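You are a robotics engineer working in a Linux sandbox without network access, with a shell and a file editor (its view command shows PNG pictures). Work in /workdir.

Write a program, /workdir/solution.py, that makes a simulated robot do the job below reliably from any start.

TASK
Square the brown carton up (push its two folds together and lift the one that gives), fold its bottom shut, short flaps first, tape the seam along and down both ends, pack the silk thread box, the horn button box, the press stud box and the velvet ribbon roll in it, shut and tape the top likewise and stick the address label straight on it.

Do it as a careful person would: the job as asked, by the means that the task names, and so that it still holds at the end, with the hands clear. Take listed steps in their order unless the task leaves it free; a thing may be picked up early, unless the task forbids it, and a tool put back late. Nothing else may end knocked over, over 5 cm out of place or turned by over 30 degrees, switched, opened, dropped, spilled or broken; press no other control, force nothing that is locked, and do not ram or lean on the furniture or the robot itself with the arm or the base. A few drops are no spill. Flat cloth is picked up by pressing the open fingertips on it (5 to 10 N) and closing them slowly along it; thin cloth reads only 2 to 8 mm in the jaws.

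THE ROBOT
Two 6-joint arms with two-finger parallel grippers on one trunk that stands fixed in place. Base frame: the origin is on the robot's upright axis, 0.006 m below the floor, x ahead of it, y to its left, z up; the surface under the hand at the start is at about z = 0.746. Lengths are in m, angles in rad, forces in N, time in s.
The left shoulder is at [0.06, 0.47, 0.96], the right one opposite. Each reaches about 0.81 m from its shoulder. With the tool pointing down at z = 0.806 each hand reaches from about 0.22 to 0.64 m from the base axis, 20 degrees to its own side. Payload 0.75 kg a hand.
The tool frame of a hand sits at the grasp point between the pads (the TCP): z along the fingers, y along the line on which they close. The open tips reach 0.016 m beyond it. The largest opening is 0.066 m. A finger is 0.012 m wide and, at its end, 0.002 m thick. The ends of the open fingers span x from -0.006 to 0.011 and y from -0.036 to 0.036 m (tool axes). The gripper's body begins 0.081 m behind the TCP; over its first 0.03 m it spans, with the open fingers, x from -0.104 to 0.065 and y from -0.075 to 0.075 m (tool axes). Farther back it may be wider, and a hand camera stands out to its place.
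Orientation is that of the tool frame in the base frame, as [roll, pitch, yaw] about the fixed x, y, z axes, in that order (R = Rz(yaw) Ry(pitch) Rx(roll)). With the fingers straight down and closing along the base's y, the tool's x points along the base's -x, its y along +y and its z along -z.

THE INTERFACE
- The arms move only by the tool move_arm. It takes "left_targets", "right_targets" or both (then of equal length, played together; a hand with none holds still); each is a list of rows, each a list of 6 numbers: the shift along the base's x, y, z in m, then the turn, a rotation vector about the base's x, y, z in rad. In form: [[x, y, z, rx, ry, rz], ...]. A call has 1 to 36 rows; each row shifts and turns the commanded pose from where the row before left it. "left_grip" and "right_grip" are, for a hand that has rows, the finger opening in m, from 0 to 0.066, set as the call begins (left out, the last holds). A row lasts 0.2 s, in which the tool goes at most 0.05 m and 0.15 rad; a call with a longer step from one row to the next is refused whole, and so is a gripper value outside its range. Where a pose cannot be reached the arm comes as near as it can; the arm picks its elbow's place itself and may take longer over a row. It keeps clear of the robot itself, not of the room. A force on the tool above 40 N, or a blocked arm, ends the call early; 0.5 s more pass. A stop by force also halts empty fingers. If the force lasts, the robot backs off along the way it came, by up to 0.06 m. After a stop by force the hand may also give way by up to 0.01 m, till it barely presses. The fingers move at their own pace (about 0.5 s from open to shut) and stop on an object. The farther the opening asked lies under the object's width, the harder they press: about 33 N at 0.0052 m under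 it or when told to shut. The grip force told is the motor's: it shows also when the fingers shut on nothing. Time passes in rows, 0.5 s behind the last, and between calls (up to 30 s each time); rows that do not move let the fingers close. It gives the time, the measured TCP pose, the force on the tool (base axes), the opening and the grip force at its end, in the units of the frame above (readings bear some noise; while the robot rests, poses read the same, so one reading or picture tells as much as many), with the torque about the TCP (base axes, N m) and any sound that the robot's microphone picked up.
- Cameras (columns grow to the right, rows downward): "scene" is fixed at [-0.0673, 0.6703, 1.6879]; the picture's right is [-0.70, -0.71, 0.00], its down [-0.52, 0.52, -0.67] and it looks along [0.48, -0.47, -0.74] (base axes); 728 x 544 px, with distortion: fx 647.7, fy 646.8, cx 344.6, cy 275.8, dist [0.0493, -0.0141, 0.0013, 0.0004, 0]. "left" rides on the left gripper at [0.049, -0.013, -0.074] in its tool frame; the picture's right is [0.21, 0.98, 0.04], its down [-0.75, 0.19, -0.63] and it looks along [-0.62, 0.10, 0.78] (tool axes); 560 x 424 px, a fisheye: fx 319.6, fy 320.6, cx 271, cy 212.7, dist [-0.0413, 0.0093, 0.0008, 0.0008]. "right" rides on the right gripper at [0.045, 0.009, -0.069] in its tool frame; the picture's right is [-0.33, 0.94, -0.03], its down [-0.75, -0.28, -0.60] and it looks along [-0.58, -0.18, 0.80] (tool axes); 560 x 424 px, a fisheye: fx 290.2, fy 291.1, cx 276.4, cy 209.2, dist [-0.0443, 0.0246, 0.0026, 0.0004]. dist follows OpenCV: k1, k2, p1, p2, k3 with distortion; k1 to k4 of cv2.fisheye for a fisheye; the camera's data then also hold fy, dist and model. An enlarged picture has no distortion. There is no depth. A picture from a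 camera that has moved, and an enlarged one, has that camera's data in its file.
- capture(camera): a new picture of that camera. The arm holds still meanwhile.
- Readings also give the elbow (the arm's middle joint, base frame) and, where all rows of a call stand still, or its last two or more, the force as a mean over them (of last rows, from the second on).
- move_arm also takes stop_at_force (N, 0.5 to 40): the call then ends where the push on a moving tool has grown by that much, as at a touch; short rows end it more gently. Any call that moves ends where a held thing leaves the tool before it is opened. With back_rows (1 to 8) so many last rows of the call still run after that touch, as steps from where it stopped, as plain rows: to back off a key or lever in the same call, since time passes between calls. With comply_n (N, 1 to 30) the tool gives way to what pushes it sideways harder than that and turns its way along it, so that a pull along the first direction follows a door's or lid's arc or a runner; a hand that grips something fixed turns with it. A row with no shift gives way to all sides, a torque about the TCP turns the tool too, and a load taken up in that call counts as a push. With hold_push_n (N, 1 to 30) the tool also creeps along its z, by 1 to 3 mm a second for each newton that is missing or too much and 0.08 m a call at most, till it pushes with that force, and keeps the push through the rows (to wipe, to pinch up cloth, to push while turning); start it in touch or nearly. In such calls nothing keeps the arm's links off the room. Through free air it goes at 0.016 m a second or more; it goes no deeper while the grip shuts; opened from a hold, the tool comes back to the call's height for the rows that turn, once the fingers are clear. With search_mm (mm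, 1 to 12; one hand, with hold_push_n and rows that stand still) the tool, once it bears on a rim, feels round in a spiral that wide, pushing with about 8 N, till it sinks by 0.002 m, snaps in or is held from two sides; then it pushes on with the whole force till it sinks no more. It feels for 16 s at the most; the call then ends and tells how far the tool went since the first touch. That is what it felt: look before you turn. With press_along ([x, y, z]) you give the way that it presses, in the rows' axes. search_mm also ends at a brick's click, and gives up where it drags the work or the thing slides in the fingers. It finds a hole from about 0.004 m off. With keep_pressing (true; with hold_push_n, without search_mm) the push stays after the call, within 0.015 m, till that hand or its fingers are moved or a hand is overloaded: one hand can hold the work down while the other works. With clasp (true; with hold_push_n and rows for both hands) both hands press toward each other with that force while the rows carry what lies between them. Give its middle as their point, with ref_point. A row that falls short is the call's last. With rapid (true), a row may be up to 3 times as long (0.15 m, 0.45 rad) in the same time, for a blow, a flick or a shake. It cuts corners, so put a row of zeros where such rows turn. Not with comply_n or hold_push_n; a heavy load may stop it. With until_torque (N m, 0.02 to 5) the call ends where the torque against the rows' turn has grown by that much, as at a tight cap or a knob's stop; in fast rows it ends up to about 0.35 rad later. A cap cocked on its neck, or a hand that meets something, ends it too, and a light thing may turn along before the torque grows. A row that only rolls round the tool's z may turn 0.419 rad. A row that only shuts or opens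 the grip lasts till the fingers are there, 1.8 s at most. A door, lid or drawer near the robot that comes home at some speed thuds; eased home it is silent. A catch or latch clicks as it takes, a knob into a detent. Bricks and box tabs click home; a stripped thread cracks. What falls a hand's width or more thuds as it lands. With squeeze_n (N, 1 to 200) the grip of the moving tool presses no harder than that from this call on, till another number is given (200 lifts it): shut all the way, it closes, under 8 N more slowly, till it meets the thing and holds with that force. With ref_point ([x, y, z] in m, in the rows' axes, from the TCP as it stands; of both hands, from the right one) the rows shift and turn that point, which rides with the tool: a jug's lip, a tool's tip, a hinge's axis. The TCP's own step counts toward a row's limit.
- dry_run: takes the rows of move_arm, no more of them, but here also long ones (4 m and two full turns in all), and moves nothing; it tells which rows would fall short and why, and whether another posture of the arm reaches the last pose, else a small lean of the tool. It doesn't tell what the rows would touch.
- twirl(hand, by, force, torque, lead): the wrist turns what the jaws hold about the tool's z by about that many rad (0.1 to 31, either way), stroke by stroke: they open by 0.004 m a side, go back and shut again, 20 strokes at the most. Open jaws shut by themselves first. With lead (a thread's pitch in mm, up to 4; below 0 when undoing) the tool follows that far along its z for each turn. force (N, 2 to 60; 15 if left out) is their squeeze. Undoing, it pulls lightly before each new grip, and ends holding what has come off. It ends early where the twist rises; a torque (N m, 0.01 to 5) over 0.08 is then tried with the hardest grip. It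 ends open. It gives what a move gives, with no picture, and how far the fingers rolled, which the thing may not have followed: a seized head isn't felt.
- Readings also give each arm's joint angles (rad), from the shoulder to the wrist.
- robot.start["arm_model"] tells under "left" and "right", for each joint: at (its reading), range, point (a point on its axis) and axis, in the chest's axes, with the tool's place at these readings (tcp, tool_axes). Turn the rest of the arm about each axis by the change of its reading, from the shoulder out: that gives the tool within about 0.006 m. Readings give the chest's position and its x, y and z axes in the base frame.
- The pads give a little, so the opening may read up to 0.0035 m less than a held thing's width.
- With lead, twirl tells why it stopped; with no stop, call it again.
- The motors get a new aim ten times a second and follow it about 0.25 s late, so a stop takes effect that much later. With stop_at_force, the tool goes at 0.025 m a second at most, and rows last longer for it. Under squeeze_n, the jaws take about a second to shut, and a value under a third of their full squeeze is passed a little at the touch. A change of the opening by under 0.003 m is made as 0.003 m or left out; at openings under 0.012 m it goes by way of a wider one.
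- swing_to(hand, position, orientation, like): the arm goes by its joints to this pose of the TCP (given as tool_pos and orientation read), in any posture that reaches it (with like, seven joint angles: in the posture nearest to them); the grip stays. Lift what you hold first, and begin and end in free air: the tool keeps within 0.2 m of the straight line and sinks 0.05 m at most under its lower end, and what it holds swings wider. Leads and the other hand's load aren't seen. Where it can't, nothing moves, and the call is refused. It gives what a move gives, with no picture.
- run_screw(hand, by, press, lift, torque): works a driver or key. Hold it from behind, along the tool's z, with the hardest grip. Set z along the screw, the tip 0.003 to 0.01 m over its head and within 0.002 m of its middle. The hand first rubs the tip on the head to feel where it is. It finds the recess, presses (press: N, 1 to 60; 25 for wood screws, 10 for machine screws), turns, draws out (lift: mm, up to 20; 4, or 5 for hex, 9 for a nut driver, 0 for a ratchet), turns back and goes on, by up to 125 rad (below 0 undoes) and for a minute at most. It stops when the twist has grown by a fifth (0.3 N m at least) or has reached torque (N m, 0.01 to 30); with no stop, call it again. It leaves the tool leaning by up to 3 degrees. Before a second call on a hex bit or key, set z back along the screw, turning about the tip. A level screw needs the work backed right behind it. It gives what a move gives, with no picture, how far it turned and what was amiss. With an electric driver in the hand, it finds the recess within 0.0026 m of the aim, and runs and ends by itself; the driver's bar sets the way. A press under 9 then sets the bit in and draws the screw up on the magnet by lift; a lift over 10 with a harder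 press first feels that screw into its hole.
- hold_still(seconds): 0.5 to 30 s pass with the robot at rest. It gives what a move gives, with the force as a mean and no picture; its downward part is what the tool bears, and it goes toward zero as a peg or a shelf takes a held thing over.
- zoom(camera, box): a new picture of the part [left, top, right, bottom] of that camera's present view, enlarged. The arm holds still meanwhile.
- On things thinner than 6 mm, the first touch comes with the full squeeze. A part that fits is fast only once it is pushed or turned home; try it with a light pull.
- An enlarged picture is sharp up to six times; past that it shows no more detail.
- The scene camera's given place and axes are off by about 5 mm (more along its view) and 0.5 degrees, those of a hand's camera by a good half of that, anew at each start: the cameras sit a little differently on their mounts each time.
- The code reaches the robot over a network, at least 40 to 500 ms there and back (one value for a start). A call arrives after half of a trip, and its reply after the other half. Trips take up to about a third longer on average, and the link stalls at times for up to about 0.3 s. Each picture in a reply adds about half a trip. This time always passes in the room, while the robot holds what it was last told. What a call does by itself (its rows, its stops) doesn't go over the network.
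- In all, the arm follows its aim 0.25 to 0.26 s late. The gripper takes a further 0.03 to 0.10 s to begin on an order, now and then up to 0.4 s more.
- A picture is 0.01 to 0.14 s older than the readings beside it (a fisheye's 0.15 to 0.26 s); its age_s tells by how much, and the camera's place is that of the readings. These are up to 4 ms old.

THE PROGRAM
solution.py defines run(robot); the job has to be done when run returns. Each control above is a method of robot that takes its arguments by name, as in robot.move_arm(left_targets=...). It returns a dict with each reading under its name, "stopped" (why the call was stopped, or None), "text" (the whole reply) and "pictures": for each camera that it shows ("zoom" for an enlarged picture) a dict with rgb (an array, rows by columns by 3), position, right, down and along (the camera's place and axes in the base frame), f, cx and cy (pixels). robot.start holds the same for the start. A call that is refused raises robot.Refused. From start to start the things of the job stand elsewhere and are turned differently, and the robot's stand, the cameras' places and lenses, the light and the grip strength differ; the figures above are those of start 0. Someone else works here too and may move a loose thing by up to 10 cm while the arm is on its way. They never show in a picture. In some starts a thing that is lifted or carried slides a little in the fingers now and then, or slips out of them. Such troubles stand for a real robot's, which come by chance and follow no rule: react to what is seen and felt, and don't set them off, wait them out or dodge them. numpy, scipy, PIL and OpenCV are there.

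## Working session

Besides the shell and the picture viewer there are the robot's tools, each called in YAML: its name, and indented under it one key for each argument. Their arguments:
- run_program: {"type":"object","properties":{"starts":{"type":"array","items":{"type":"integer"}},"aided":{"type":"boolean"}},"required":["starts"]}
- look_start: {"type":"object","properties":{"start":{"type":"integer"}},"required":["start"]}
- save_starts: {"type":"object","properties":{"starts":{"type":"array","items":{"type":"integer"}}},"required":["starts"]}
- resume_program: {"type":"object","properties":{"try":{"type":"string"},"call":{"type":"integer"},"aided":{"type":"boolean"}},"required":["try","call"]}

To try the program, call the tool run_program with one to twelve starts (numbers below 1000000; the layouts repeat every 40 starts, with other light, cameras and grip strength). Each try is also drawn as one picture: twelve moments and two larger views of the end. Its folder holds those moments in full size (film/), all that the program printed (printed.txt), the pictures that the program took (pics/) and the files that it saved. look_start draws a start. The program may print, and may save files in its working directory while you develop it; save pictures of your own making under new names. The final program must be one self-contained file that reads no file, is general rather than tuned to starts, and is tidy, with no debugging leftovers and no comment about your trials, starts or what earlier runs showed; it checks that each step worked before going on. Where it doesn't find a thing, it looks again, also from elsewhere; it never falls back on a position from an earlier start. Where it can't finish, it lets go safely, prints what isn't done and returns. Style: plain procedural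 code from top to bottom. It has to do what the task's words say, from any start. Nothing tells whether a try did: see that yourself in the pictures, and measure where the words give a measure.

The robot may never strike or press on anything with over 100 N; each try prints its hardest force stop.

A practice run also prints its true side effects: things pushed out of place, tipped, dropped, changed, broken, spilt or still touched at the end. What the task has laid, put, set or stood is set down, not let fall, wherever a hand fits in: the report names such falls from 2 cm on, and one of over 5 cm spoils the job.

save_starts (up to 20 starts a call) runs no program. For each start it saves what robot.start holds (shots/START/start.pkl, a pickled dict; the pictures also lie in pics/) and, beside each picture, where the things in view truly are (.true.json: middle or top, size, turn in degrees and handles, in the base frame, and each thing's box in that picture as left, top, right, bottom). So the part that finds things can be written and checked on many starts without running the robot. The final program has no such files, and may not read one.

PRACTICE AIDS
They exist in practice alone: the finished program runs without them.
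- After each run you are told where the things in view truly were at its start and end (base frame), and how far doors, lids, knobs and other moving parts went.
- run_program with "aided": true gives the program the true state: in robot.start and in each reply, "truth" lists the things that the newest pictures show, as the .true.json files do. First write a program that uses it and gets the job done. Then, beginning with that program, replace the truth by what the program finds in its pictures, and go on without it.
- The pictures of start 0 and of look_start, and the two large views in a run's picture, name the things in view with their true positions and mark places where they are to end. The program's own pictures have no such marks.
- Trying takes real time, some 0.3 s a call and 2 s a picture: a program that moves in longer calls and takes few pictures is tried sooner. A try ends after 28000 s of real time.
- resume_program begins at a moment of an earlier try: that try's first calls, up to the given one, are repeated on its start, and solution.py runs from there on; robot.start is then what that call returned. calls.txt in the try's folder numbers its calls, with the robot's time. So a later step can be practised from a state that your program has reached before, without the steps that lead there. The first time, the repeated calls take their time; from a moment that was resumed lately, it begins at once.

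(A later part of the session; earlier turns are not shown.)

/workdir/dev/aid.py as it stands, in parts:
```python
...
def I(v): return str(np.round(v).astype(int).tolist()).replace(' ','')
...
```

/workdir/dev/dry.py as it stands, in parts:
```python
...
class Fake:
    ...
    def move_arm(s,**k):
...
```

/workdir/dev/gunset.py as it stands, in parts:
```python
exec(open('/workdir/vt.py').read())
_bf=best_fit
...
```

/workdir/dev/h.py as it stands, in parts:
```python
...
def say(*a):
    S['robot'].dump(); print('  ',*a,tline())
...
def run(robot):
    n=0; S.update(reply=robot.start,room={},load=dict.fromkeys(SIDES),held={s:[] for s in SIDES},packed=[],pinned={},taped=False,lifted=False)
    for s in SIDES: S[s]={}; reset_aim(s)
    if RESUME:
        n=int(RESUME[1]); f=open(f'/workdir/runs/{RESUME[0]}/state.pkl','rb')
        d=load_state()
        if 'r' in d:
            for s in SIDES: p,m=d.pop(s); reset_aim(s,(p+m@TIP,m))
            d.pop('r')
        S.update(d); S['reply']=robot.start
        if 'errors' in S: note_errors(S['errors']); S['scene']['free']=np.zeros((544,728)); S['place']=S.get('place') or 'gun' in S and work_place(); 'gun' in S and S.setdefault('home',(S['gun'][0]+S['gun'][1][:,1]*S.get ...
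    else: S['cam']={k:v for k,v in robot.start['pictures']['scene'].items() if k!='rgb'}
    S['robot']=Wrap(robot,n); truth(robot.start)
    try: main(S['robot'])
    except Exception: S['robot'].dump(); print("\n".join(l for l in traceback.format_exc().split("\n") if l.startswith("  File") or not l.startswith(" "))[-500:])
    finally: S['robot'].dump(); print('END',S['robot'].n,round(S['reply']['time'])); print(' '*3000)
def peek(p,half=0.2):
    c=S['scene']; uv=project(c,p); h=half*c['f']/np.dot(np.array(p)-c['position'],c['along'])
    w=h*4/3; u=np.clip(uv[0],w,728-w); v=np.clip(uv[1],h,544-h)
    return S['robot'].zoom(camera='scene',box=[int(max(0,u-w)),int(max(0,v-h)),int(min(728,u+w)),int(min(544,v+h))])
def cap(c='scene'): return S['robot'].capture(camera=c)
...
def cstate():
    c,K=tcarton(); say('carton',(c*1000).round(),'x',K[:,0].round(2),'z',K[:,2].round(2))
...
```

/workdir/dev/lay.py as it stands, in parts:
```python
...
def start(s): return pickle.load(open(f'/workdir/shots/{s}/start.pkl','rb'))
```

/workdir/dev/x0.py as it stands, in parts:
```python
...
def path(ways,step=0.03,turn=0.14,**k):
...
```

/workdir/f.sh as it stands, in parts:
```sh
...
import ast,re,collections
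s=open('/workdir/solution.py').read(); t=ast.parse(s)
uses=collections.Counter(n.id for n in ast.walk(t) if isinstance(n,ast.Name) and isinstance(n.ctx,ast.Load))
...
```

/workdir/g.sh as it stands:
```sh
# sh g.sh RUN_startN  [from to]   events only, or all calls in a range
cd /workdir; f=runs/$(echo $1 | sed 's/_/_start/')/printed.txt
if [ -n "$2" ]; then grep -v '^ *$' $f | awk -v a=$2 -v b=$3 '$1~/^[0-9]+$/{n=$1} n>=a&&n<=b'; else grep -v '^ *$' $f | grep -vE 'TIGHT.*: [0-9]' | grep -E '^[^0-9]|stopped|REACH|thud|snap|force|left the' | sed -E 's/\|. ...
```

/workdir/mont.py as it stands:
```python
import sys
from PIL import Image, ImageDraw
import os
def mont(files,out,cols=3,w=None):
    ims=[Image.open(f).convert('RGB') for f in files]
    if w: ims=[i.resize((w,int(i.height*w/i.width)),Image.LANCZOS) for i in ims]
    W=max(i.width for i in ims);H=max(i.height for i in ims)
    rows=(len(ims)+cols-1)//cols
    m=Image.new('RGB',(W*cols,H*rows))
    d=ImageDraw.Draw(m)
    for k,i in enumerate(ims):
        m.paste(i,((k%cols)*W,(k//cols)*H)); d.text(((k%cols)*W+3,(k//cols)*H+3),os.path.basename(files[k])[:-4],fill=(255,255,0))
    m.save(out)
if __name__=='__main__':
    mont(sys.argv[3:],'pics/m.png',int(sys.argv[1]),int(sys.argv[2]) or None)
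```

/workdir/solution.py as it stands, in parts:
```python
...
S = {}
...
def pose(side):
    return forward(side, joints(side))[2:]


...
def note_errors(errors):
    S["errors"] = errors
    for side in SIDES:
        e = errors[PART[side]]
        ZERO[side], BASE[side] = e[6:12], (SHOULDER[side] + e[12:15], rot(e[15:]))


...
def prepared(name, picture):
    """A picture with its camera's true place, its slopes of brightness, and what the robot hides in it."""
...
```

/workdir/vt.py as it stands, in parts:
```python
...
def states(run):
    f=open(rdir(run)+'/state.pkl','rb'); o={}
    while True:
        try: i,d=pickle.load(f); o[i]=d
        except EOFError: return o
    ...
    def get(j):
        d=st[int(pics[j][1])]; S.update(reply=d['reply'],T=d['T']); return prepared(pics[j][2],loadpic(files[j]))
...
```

View /workdir/pics/m.png

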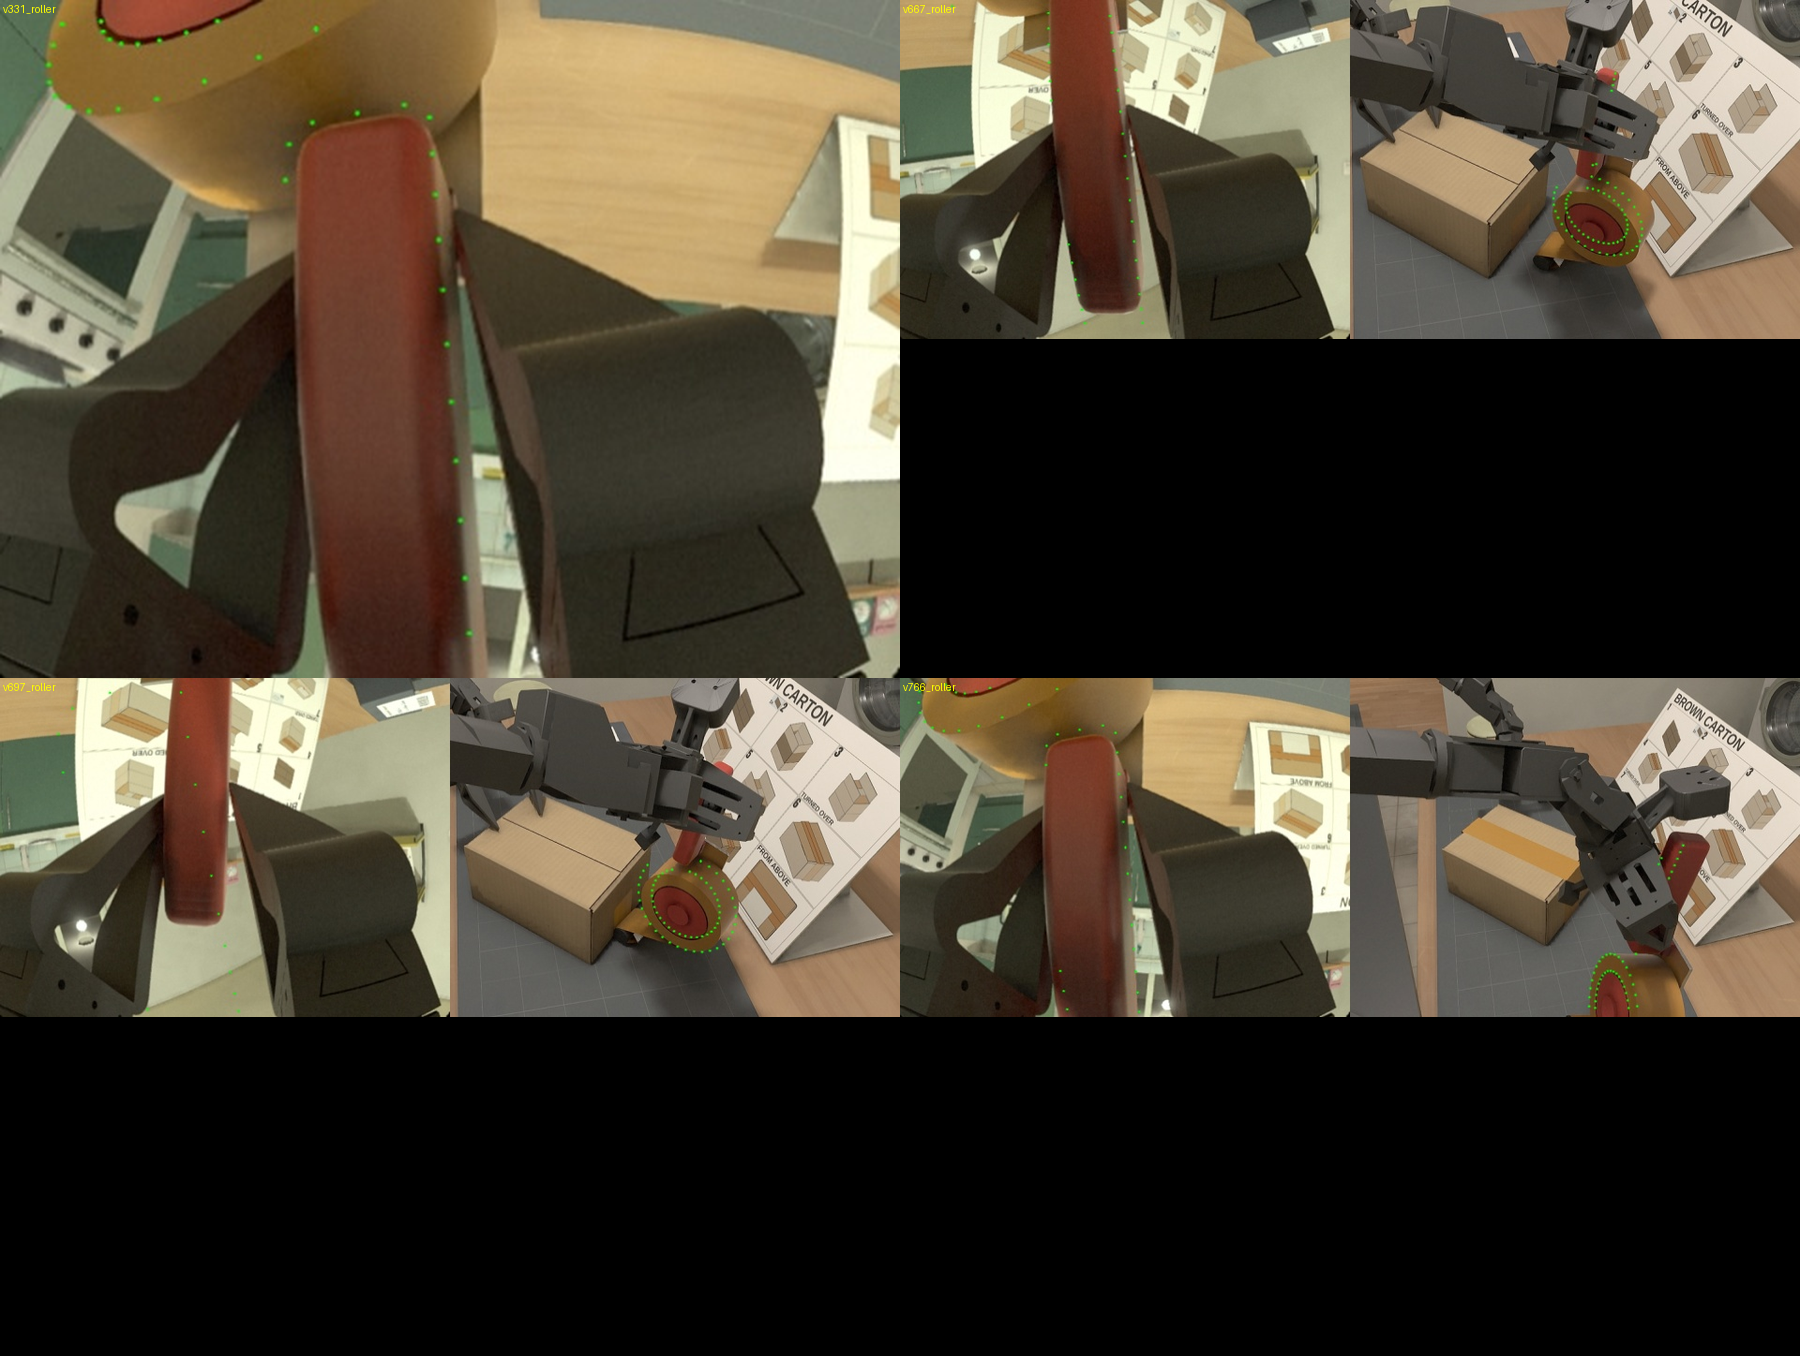

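```bash
cd /workdir && sed -i "s#'pics/m.png'#'/workdir/pics/m.png'#" mont.py && cd runs/111_start29/pics && python3 /workdir/mont.py 3 500 649_left.png 651_zoom.png 666_zoom.png 698_zoom.png 709_left.png 711_zoom.png 715_left.png 717_zoom.png 723_zoom.png; ls -la /workdir/pics/m.png
```

```text
-rw-r--r-- 1 agent agent 2396880 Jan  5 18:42 /workdir/pics/m.png
```

View /workdir/pics/m.png

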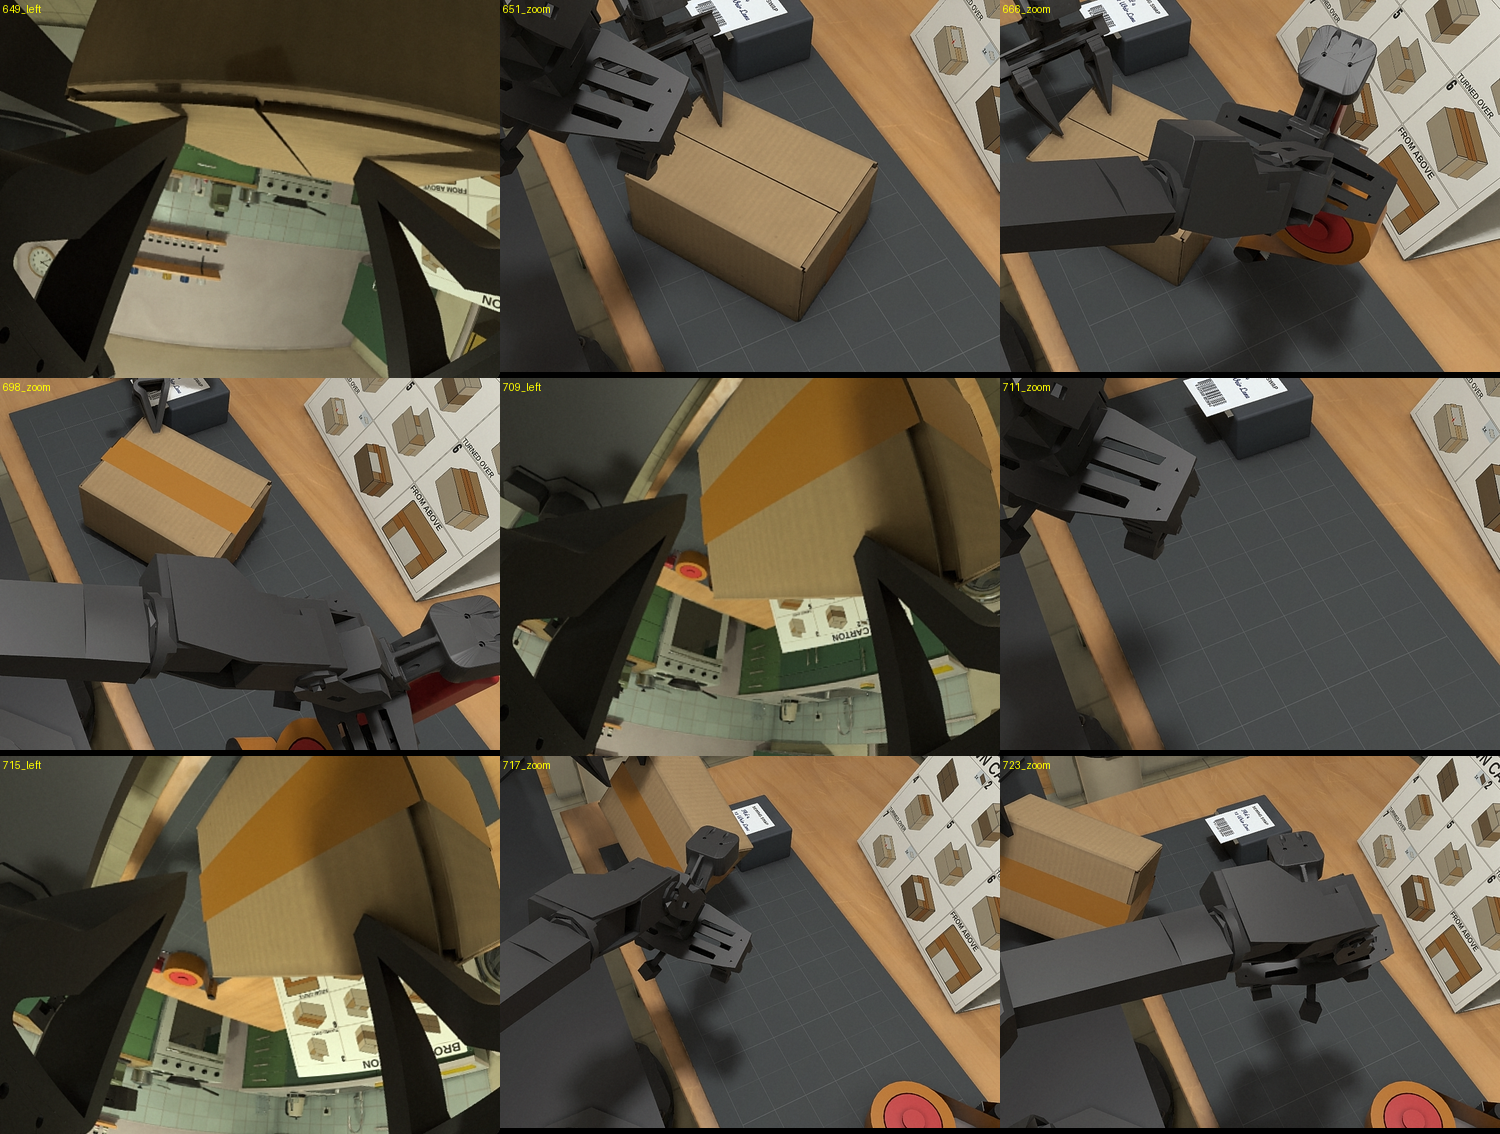

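```bash
cd /workdir && grep -n zoom runs/111_start29/calls.txt | tail -24 | head -5; sed -n 618,662p runs/111_start29/calls.txt | tr '\n' ';'; ls runs/111_start29; sh g.sh 110_1 740 765 | cut -c1-130
```

```text
557:557 1399.6 s zoom
595:595 1530.4 s zoom
610:610 1574.0 s zoom
641:641 1649.5 s zoom
653:653 1687.0 s zoom
618 1587.7 s move_arm;619 1589.8 s move_arm;620 1592.9 s move_arm;621 1596.6 s move_arm;622 1601.8 s move_arm;623 1603.5 s move_arm;624 1605.9 s move_arm;625 1611.9 s move_arm;626 1615.7 s move_arm;627 1619.2 s move_arm;628 1621.0 s move_arm;629 1622.0 s move_arm;630 1623.1 s move_arm;631 1625.0 s move_arm;632 1626.1 s move_arm;633 1629.0 s move_arm;634 1633.3 s move_arm;635 1635.1 s move_arm;636 1640.6 s move_arm;637 1644.2 s move_arm;638 1647.3 s move_arm;639 1648.6 s hold_still;640 1649.0 s capture;641 1649.5 s zoom;642 1656.7 s move_arm;643 1665.0 s move_arm;644 1666.1 s move_arm;645 1667.7 s move_arm;646 1670.3 s move_arm;647 1678.4 s move_arm;648 1680.2 s move_arm;649 1684.1 s move_arm;650 1685.5 s hold_still;651 1685.9 s capture;652 1686.5 s capture;653 1687.0 s zoom;654 1692.8 s move_arm;655 1695.0 s move_arm;656 1696.4 s hold_still;657 1696.7 s capture;658 1697.3 s capture;659 1697.8 s zoom;660 1704.5 s move_arm;661 1709.1 s move_arm;662 1710.5 s hold_still;calls.txt
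film
film.png
pics
printed.txt
solution.py
740 R[476 -265 1036] e[2 1 14] 2d F[5 0 14] g21.8 heard: rip 
741 R[438 -213 1035] e[0 0 12] 2d F[6 2 8] g21.8 heard: rip, rip 
742 L[348 -84 886] e[-1 1 -4] F[5 -9 -4] g66.0 
744 L[414 -100 883] e[0 -2 5] F[-1 0 2] | c[452,-127,797] y-56 
745 L[412 -96 871] e[-2 2 -7] F[3 -2 2] 
746 L[415 -99 877] e[1 0 -1] F[1 0 -3] 
747 L[416 -100 853] e[2 -1 5] F[-7 7 5] 
748 L[416 -100 853] e[10 -12 46] 5d F[4 -6 21] | c[451,-127,797] y-56 
749 R[356 -88 1032] e[2 -1 8] 2d F[0 -6 8] g22.4 heard: rip, rip, rip, rip 
750 R[308 -20 1021] e[0 -1 4] 2d F[-1 -8 2] g22.6 heard: rip, rip 
751 R[246 68 965] e[-3 0 -9] F[1 -14 -4] g21.8 
752 R[250 65 929] e[-1 0 -10] F[-1 3 -1] g21.8 
753 R[251 64 936] e[0 -1 -3] F[1 2 -8] g21.8 
754 R[250 67 942] e[0 1 3] F[0 -1 -8] g21.8 
755 R[258 51 949] e[-5 4 1] 2d F[-2 16 -7] g22.1 
756 R[259 48 951] e[-7 4 0] 2d F[-3 16 -6] g22.1 
757 R[260 45 953] e[-8 4 1] 2d F[-3 16 -7] g22.6 heard: rip 
758 R[264 38 910] e[-8 5 -1] 2d F[-2 6 -1] g23.4 heard: rip, snap, rip 
759 R[304 -21 970] e[-11 9 3] 2d F[-3 12 -2] g23.7 
760 R[295 -2 965] e[-3 2 -7] F[-1 -8 -4] g22.9 
761 R[486 -287 1083] e[-2 1 -9] F[-8 -2 -8] g22.6 heard: snap | c[452,-127,797] y-56 
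762 L[420 -70 881] e[1 1 -2] F[9 -9 -5] | c[451,-127,797] y-56 
763 R[425 -498 983] e[-3 1 -6] F[7 0 -4] g22.4 
```

```bash
cd /workdir && cat > dev/t.py <<'EOF'
def main(robot):
    r=S['reply']; p,m=pose('left'); print(I(p*1000),m.round(2),r['left_contact_force'],r['left_grip_width'])
    cap('left'); peek(p,0.07); say('x'); cstate()
    for d in [Z*0.012]*5+[-m[:,2]*0.015]*3:
        S['reply']=r=robot.move_arm(left_targets=[[*d,0,0,0]]); print(I(pose('left')[0]*1000),r['left_contact_force']); peek(p,0.07); cstate()
    cap('left')
EOF
(echo "RESUME=[]; DRY=False"; cat src/*.py dev/h.py dev/aid.py dev/t.py) > solution.py; python3 - <<'EOF'
s=open('/workdir/solution.py').read()
s=s.replace("else: S['cam']={k:v for k,v in robot.start['pictures']['scene'].items() if k!='rgb'}","else: note_errors(np.zeros(42)); S['scene']=prepared('scene',robot.capture(camera='scene')['pictures']['scene'])")
open('/workdir/solution.py','w').write(s)
EOF
python3 -c "import solution"
```

```text
(no output)
```

resume_program:
  try: "111_start29"
  call: 636
  aided: true

```text
start 29: the program ran to its end; ended at 1642 s after 3 calls; force stops 0; side effects: swap carton front top is still touched; swap gun is still touched; picture: runs/112_start29/film.png
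truly, at the start (base frame, m): brown carton middle [0.407, -0.143, 0.746], turned -89.0 degrees; silk thread box middle [0.294, 0.008, 0.759], turned 87.0 degrees; brown carton inside top [0.362, -0.143, 0.822], turned -89.0 degrees; horn button box middle [0.306, 0.164, 0.758], turned 67.0 degrees; press stud box middle [0.388, 0.186, 0.756], turned -26.0 degrees; velvet ribbon roll middle [0.404, 0.016, 0.758], turned 56.0 degrees; address label middle [0.503, 0.067, 0.819], turned -89.0 degrees; brown carton left bottom flap middle [0.322, -0.114, 0.752], turned to 0.0 degrees (shut 90.0, open 0.0); brown carton front bottom flap middle [0.318, -0.144, 0.746], turned to 0.0 degrees (shut 90.0, open 0.0); brown carton left wall middle [0.407, -0.112, 0.752], turned to 2.0 degrees (shut 90.0, open 0.0); label feeder middle [0.529, 0.067, 0.781], turned -89.0 degrees; brown carton back bottom flap middle [0.321, -0.294, 0.755], turned to 0.0 degrees (shut 90.0, open 0.0); brown carton back wall middle [0.41, -0.292, 0.755], turned to 178.0 degrees (shut 90.0, open 0.0); black project board middle [0.426, -0.234, 0.738], turned -89.0 degrees; brown carton left top flap middle [0.491, -0.111, 0.752], turned to 0.0 degrees (shut 90.0, open 0.0); brown carton right bottom flap middle [0.325, -0.324, 0.748], turned to -0.0 degrees (shut 90.0, open 0.0)
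truly, at the end (base frame, m): brown carton middle [0.463, -0.161, 0.796], turned -57.0 degrees; address label middle [0.503, 0.067, 0.819], turned -89.0 degrees; red tape gun middle [0.486, -0.348, 1.05], turned 134.0 degrees; brown carton left top flap middle [0.361, -0.145, 0.843], turned to 90.0 degrees (shut 90.0, open 0.0); brown carton front top flap middle [0.431, -0.182, 0.847], turned to 90.3 degrees (shut 90.0, open 0.0); brown carton left wall middle [0.34, -0.113, 0.796], turned to 90.7 degrees (shut 90.0, open 0.0); brown carton left bottom flap middle [0.361, -0.145, 0.749], turned to 89.7 degrees (shut 90.0, open 0.0); brown carton back top flap middle [0.365, -0.222, 0.847], turned to 90.3 degrees (shut 90.0, open 0.0); brown carton front bottom flap middle [0.431, -0.182, 0.746], turned to 90.0 degrees (shut 90.0, open 0.0); brown carton right top flap middle [0.436, -0.26, 0.843], turned to 90.0 degrees (shut 90.0, open 0.0); brown carton back wall middle [0.333, -0.243, 0.796], turned to 89.3 degrees (shut 90.0, open 0.0); black project board middle [0.426, -0.234, 0.738], turned -89.0 degrees; brown carton right wall middle [0.457, -0.292, 0.796], turned to 90.7 degrees (shut 90.0, open 0.0); label feeder middle [0.529, 0.067, 0.781], turned -89.0 degrees; carton leaflet middle [0.797, -0.225, 0.865], turned -101.0 degrees
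truly, parts that move: brown carton left bottom flap turns from 90 (shut) to 0 (open) degrees: 0 at the start, 0 to 141.6 on the way, 89.7 at the end; brown carton front bottom flap turns from 90 (shut) to 0 (open) degrees: 0 at the start, -2.9 to 90.4 on the way, 90 at the end; brown carton left wall turns from 90 (shut) to 0 (open) degrees: 2 at the start, 2 to 135 on the way, 90.7 at the end; brown carton back bottom flap turns from 90 (shut) to 0 (open) degrees: 0 at the start, -2.9 to 90.3 on the way, 90 at the end; brown carton back wall turns from 90 (shut) to 0 (open) degrees: 178 at the start, 45 to 178 on the way, 89.3 at the end; brown carton left top flap turns from 90 (shut) to 0 (open) degrees: 0 at the start, -45.9 to 142.5 on the way, 90 at the end; brown carton right bottom flap turns from 90 (shut) to 0 (open) degrees: -0 at the start, -0 to 106 on the way, 89.7 at the end; brown carton front top flap turns from 90 (shut) to 0 (open) degrees: 0 at the start, -56.2 to 90.3 on the way, 90.3 at the end
```

```bash
cd /workdir && grep -v '^ *$' runs/112_start29/printed.txt | cut -c1-200; ls runs/112_start29/pics | grep png | tail -4; python3 mont.py 2 700 $(ls runs/112_start29/pics/*.png | tail -2)
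```

```text
[405,-112,841] [[-0.98  0.1  -0.18]
 [ 0.2   0.52 -0.83]
 [ 0.01 -0.85 -0.53]] [7.7, -7.7, 20.8] 0.0
   x | W91 c[463,-161,796] y-57 t90 BB=90 BT=90 FB=90 FT=90 LB=90 LT=90 RT=90 
Traceback (most recent call last):
  File "solution.py", line 2452, in run
  File "solution.py", line 2647, in main
  File "solution.py", line 2480, in cstate
  File "solution.py", line 2470, in tcarton
KeyError: 'brown carton back wall'
END 2 1641
695_scene.png
696_left.png
697_zoom.png
```

View /workdir/pics/m.png

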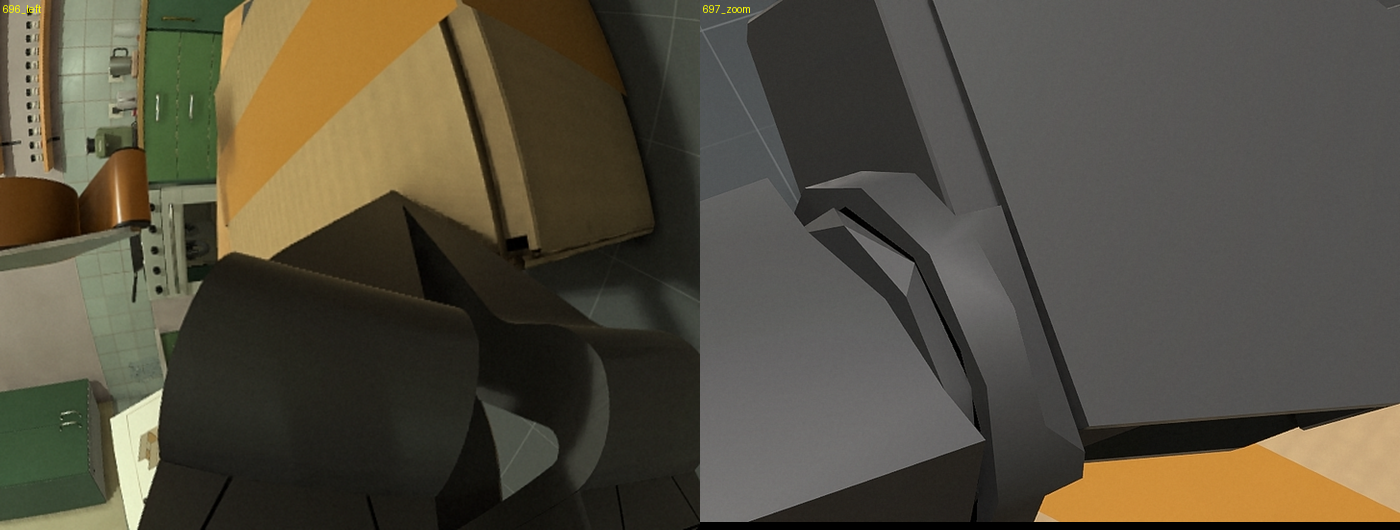

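```bash
cd /workdir && cat > dev/pins.py <<'EOF'
exec(open('/workdir/vt.py').read())
for d in sorted(glob.glob('/workdir/runs/1[01][0-9]_*'))+sorted(glob.glob('/workdir/runs/09[5-9]_*')):
    if not os.path.exists(d+'/state.pkl'): continue
    st=states(os.path.basename(d)); out=[]; last=None
    for i,s in st.items():
        pin_=s.get('pinned',{}).get('left')
        if pin_ is not None and (last is None or not np.allclose(pin_[1],last[1])):
            m=pin_[1]; c,k=s['carton']; w=s['reply']['left_grip_width']
            if w<0.03: out.append(f"t{np.degrees(np.arccos(-m[2,2])):.0f}r{np.degrees(np.arctan2(m[2,1],-m[2,0])):.0f}@{np.round(((pin_[0]-c)@k)[:2]*1000).astype(int)}".replace('  ',' '))
        last=pin_
    if out: print(os.path.basename(d),*out)
EOF
python3 dev/pins.py | cut -c1-170
```

```text
100_start1 t60r-180@[58 45] t45r0@[-55 30] t70r-180@[58 45]
100_start2 t70r-180@[58 45] t45r0@[-55 30] t70r0@[58 45]
100_start3 t70r-180@[58 45] t45r0@[-55 30] t70r-180@[58 45]
100_start4 t70r-180@[58 45] t45r0@[-55 30]
100_start6 t70r-180@[58 45] t45r0@[-55 30] t70r-180@[58 45]
100_start7 t70r-180@[58 45] t45r0@[-55 30] t70r-180@[58 45] t70r-180@[58 45] t70r-180@[58 45]
101_start10 t50r135@[58 45] t45r0@[-55 30] t70r-180@[58 45]
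101_start15 t50r135@[58 45] t45r0@[-55 30] t70r-180@[58 45]
101_start5 t70r-180@[58 45] t45r0@[-55 30] t70r0@[58 70]
101_start8 t50r135@[58 45] t45r0@[-55 30]
101_start9 t60r-180@[58 45] t70r-180@[58 45] t45r0@[-55 30] t70r-180@[58 45]
102_start0 t70r-180@[58 45] t45r0@[-55 30] t70r-180@[58 45]
102_start14 t70r-180@[58 45] t45r0@[-55 30] t70r-180@[58 45]
102_start16 t60r-180@[58 45] t45r0@[-55 30] t70r-180@[58 45]
102_start18 t70r-180@[58 45] t45r0@[-55 30] t70r0@[58 45]
102_start19 t70r-180@[58 45] t45r0@[-55 30]
102_start8 t50r135@[58 45] t45r0@[-55 30] t70r0@[58 45]
110_start1 t60r-180@[58 45] t45r0@[-55 30] t70r-180@[58 45]
110_start11 t60r90@[58 45] t60r-180@[58 45] t45r0@[-55 30] t70r-180@[58 45]
110_start12 t60r90@[58 45] t45r0@[-55 30] t60r90@[58 45]
110_start13 t70r-180@[58 45] t65r-180@[-55 30] t70r-180@[58 70]
110_start17 t70r-180@[58 45] t45r0@[-55 30] t70r-180@[58 45]
110_start19 t60r-180@[58 45] t45r0@[-55 30] t70r-180@[58 45]
110_start3 t70r-180@[58 45] t45r0@[-55 30] t70r-180@[58 70]
110_start4 t70r-180@[58 45] t45r0@[-55 30] t70r-180@[58 45]
097_start12 t50r135@[58 45] t45r0@[-55 30] t50r135@[58 45]
097_start13 t70r-180@[58 45] t70r-180@[58 45] t55r0@[-55 60] t70r0@[58 70]
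097_start3 t70r-180@[58 45]
099_start1 t60r-180@[58 45] t60r-180@[58 45] t60r-180@[58 45] t60r-180@[58 45]
099_start2 t70r-180@[58 45] t45r0@[-55 30]
099_start4 t60r-180@[58 45] t45r0@[-55 30]
```

```bash
cd /workdir && python3 - <<'EOF'
s=open('/workdir/solution.py').read()
s=s[:s.index('def main(robot)')]+'''def main(robot):
    p,m=pose('left')
    for d in [Z*0.015]*5+[-m[:,2]*0.015]*2:
        S['reply']=r=robot.move_arm(left_targets=[[*d,0,0,0]]); cap('left'); t=S['T']['brown carton front top flap']; print(I(pose('left')[0]*1000),r['left_contact_force'],t['centre'],t.get('tilt'))
'''
open('/workdir/solution.py','w').write(s)
EOF
python3 -c "import solution"
```

```text
(no output)
```

resume_program:
  try: "111_start29"
  call: 636
  aided: true

```text
start 29: the program ran to its end; ended at 1653 s after 15 calls; force stops 0; side effects: swap carton front top is still touched; swap gun is still touched; picture: runs/113_start29/film.png
truly, at the start (base frame, m): brown carton middle [0.407, -0.143, 0.746], turned -89.0 degrees; silk thread box middle [0.294, 0.008, 0.759], turned 87.0 degrees; brown carton inside top [0.362, -0.143, 0.822], turned -89.0 degrees; horn button box middle [0.306, 0.164, 0.758], turned 67.0 degrees; press stud box middle [0.388, 0.186, 0.756], turned -26.0 degrees; velvet ribbon roll middle [0.404, 0.016, 0.758], turned 56.0 degrees; address label middle [0.503, 0.067, 0.819], turned -89.0 degrees; brown carton left bottom flap middle [0.322, -0.114, 0.752], turned to 0.0 degrees (shut 90.0, open 0.0); brown carton front bottom flap middle [0.318, -0.144, 0.746], turned to 0.0 degrees (shut 90.0, open 0.0); brown carton left wall middle [0.407, -0.112, 0.752], turned to 2.0 degrees (shut 90.0, open 0.0); label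 feeder middle [0.529, 0.067, 0.781], turned -89.0 degrees; brown carton back bottom flap middle [0.321, -0.294, 0.755], turned to 0.0 degrees (shut 90.0, open 0.0); brown carton back wall middle [0.41, -0.292, 0.755], turned to 178.0 degrees (shut 90.0, open 0.0); black project board middle [0.426, -0.234, 0.738], turned -89.0 degrees; brown carton left top flap middle [0.491, -0.111, 0.752], turned to 0.0 degrees (shut 90.0, open 0.0); brown carton right bottom flap middle [0.325, -0.324, 0.748], turned to -0.0 degrees (shut 90.0, open 0.0)
truly, at the end (base frame, m): brown carton middle [0.461, -0.121, 0.81], turned -58.0 degrees; address label middle [0.503, 0.067, 0.819], turned -89.0 degrees; red tape gun middle [0.487, -0.348, 1.05], turned 133.0 degrees; brown carton left top flap middle [0.355, -0.105, 0.85], turned to 90.0 degrees (shut 90.0, open 0.0); brown carton front top flap middle [0.424, -0.143, 0.857], turned to 90.3 degrees (shut 90.0, open 0.0); brown carton left wall middle [0.339, -0.07, 0.803], turned to 90.7 degrees (shut 90.0, open 0.0); brown carton left bottom flap middle [0.362, -0.1, 0.756], turned to 89.7 degrees (shut 90.0, open 0.0); brown carton back top flap middle [0.358, -0.182, 0.85], turned to 90.2 degrees (shut 90.0, open 0.0); brown carton right top flap middle [0.428, -0.221, 0.85], turned to 90.0 degrees (shut 90.0, open 0.0); brown carton back bottom flap middle [0.366, -0.177, 0.749], turned to 90.0 degrees (shut 90.0, open 0.0); brown carton back wall middle [0.329, -0.2, 0.796], turned to 89.3 degrees (shut 90.0, open 0.0); label feeder middle [0.529, 0.067, 0.781], turned -89.0 degrees; brown carton right wall middle [0.451, -0.251, 0.803], turned to 90.7 degrees (shut 90.0, open 0.0); black project board middle [0.426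, -0.234, 0.738], turned -89.0 degrees; carton leaflet middle [0.797, -0.225, 0.865], turned -101.0 degrees
truly, parts that move: brown carton left bottom flap turns from 90 (shut) to 0 (open) degrees: 0 at the start, 0 to 89.7 on the way, 89.7 at the end; brown carton front bottom flap turns from 90 (shut) to 0 (open) degrees: 0 at the start, 0 to 90 on the way, 90 at the end; brown carton left wall turns from 90 (shut) to 0 (open) degrees: 2 at the start, 2 to 90.7 on the way, 90.7 at the end; brown carton back bottom flap turns from 90 (shut) to 0 (open) degrees: 0 at the start, 0 to 90 on the way, 90 at the end; brown carton back wall turns from 90 (shut) to 0 (open) degrees: 178 at the start, 89.3 to 178 on the way, 89.3 at the end; brown carton left top flap turns from 90 (shut) to 0 (open) degrees: 0 at the start, 0 to 90 on the way, 90 at the end; brown carton right bottom flap turns from 90 (shut) to 0 (open) degrees: -0 at the start, -0 to -0 on the way, -0 at the end; brown carton front top flap turns from 90 (shut) to 0 (open) degrees: 90.3 at the start, 90.3 to 90.3 on the way, 90.3 at the end
```

```bash
cd /workdir && grep -v '^ *$' runs/113_start29/printed.txt | grep -v '^[0-9]* L' | cut -c1-200; sh g.sh 110_12 1 900 | grep -B3 -A16 'L.* e\[[-0-9 ]* [3-6][0-9]\] .d F\[[-0-9 ]*\] *\(|.*\)\?$' | grep -E '^[0-9]+ L' | cut -c1-100 | head -30
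```

```text
[404,-111,842] [9.6, -13.6, 13.7] [0.431, -0.181, 0.847] None
[402,-108,841] [6.9, -10.6, 9.8] [0.428, -0.177, 0.847] None
[402,-104,842] [9.9, -12.0, 3.9] [0.426, -0.174, 0.847] None
[399,-100,841] [8.9, -11.6, 0.0] [0.423, -0.17, 0.847] None
[396,-97,842] [8.6, -8.7, -4.3] [0.421, -0.167, 0.847] None
[398,-86,847] [10.1, -10.6, -6.0] [0.423, -0.156, 0.851] None
[401,-73,854] [9.8, -10.9, -5.1] [0.424, -0.143, 0.857] None
END 14 1652
310 L[338 -154 1120] e[2 0 -6] F[-1 0 1] 
311 L[414 -107 965] e[0 1 -1] F[-11 10 0] 
312 L[415 -107 940] e[1 1 3] F[8 -5 10] 
313 L[415 -107 940] e[3 -7 46] 5d F[2 -5 20] 
325 L[426 -82 976] e[1 2 -1] F[13 -11 0] | c[341,-223,888] y-52 FT=4 
367 L[334 -185 969] e[-1 1 2] F[-5 14 -2] 
368 L[335 -188 945] e[0 -2 8] F[4 -12 11] | c[342,-225,888] y-52 
369 L[334 -185 944] e[2 -7 43] 5d F[3 -12 24] 
378 L[322 -168 982] e[0 1 -1] F[6 -15 1] | c[345,-227,888] y-52 RT=28 
379 L[238 113 1216] e[-2 0 -1] F[3 -7 4] g65.9 
386 L[238 114 1215] e[-2 1 -1] F[1 -4 0] g65.9 
664 L[414 -108 894] e[0 3 1] F[-9 8 2] | c[461,-132,814] y-49 
665 L[414 -112 892] e[0 -1 -1] F[-9 10 2] 
666 L[414 -113 866] e[0 -2 3] F[-1 3 5] 
667 L[415 -112 865] e[7 -13 44] 5d F[3 -5 22] 
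678 L[423 -85 902] e[0 1 -1] F[10 -10 -3] 
```

```bash
cd /workdir/runs/111_start26/pics && python3 /workdir/mont.py 3 520 128_left.png 130_zoom.png 132_left.png 138_left.png 143_left.png 145_zoom.png
```

```text
(no output)
```

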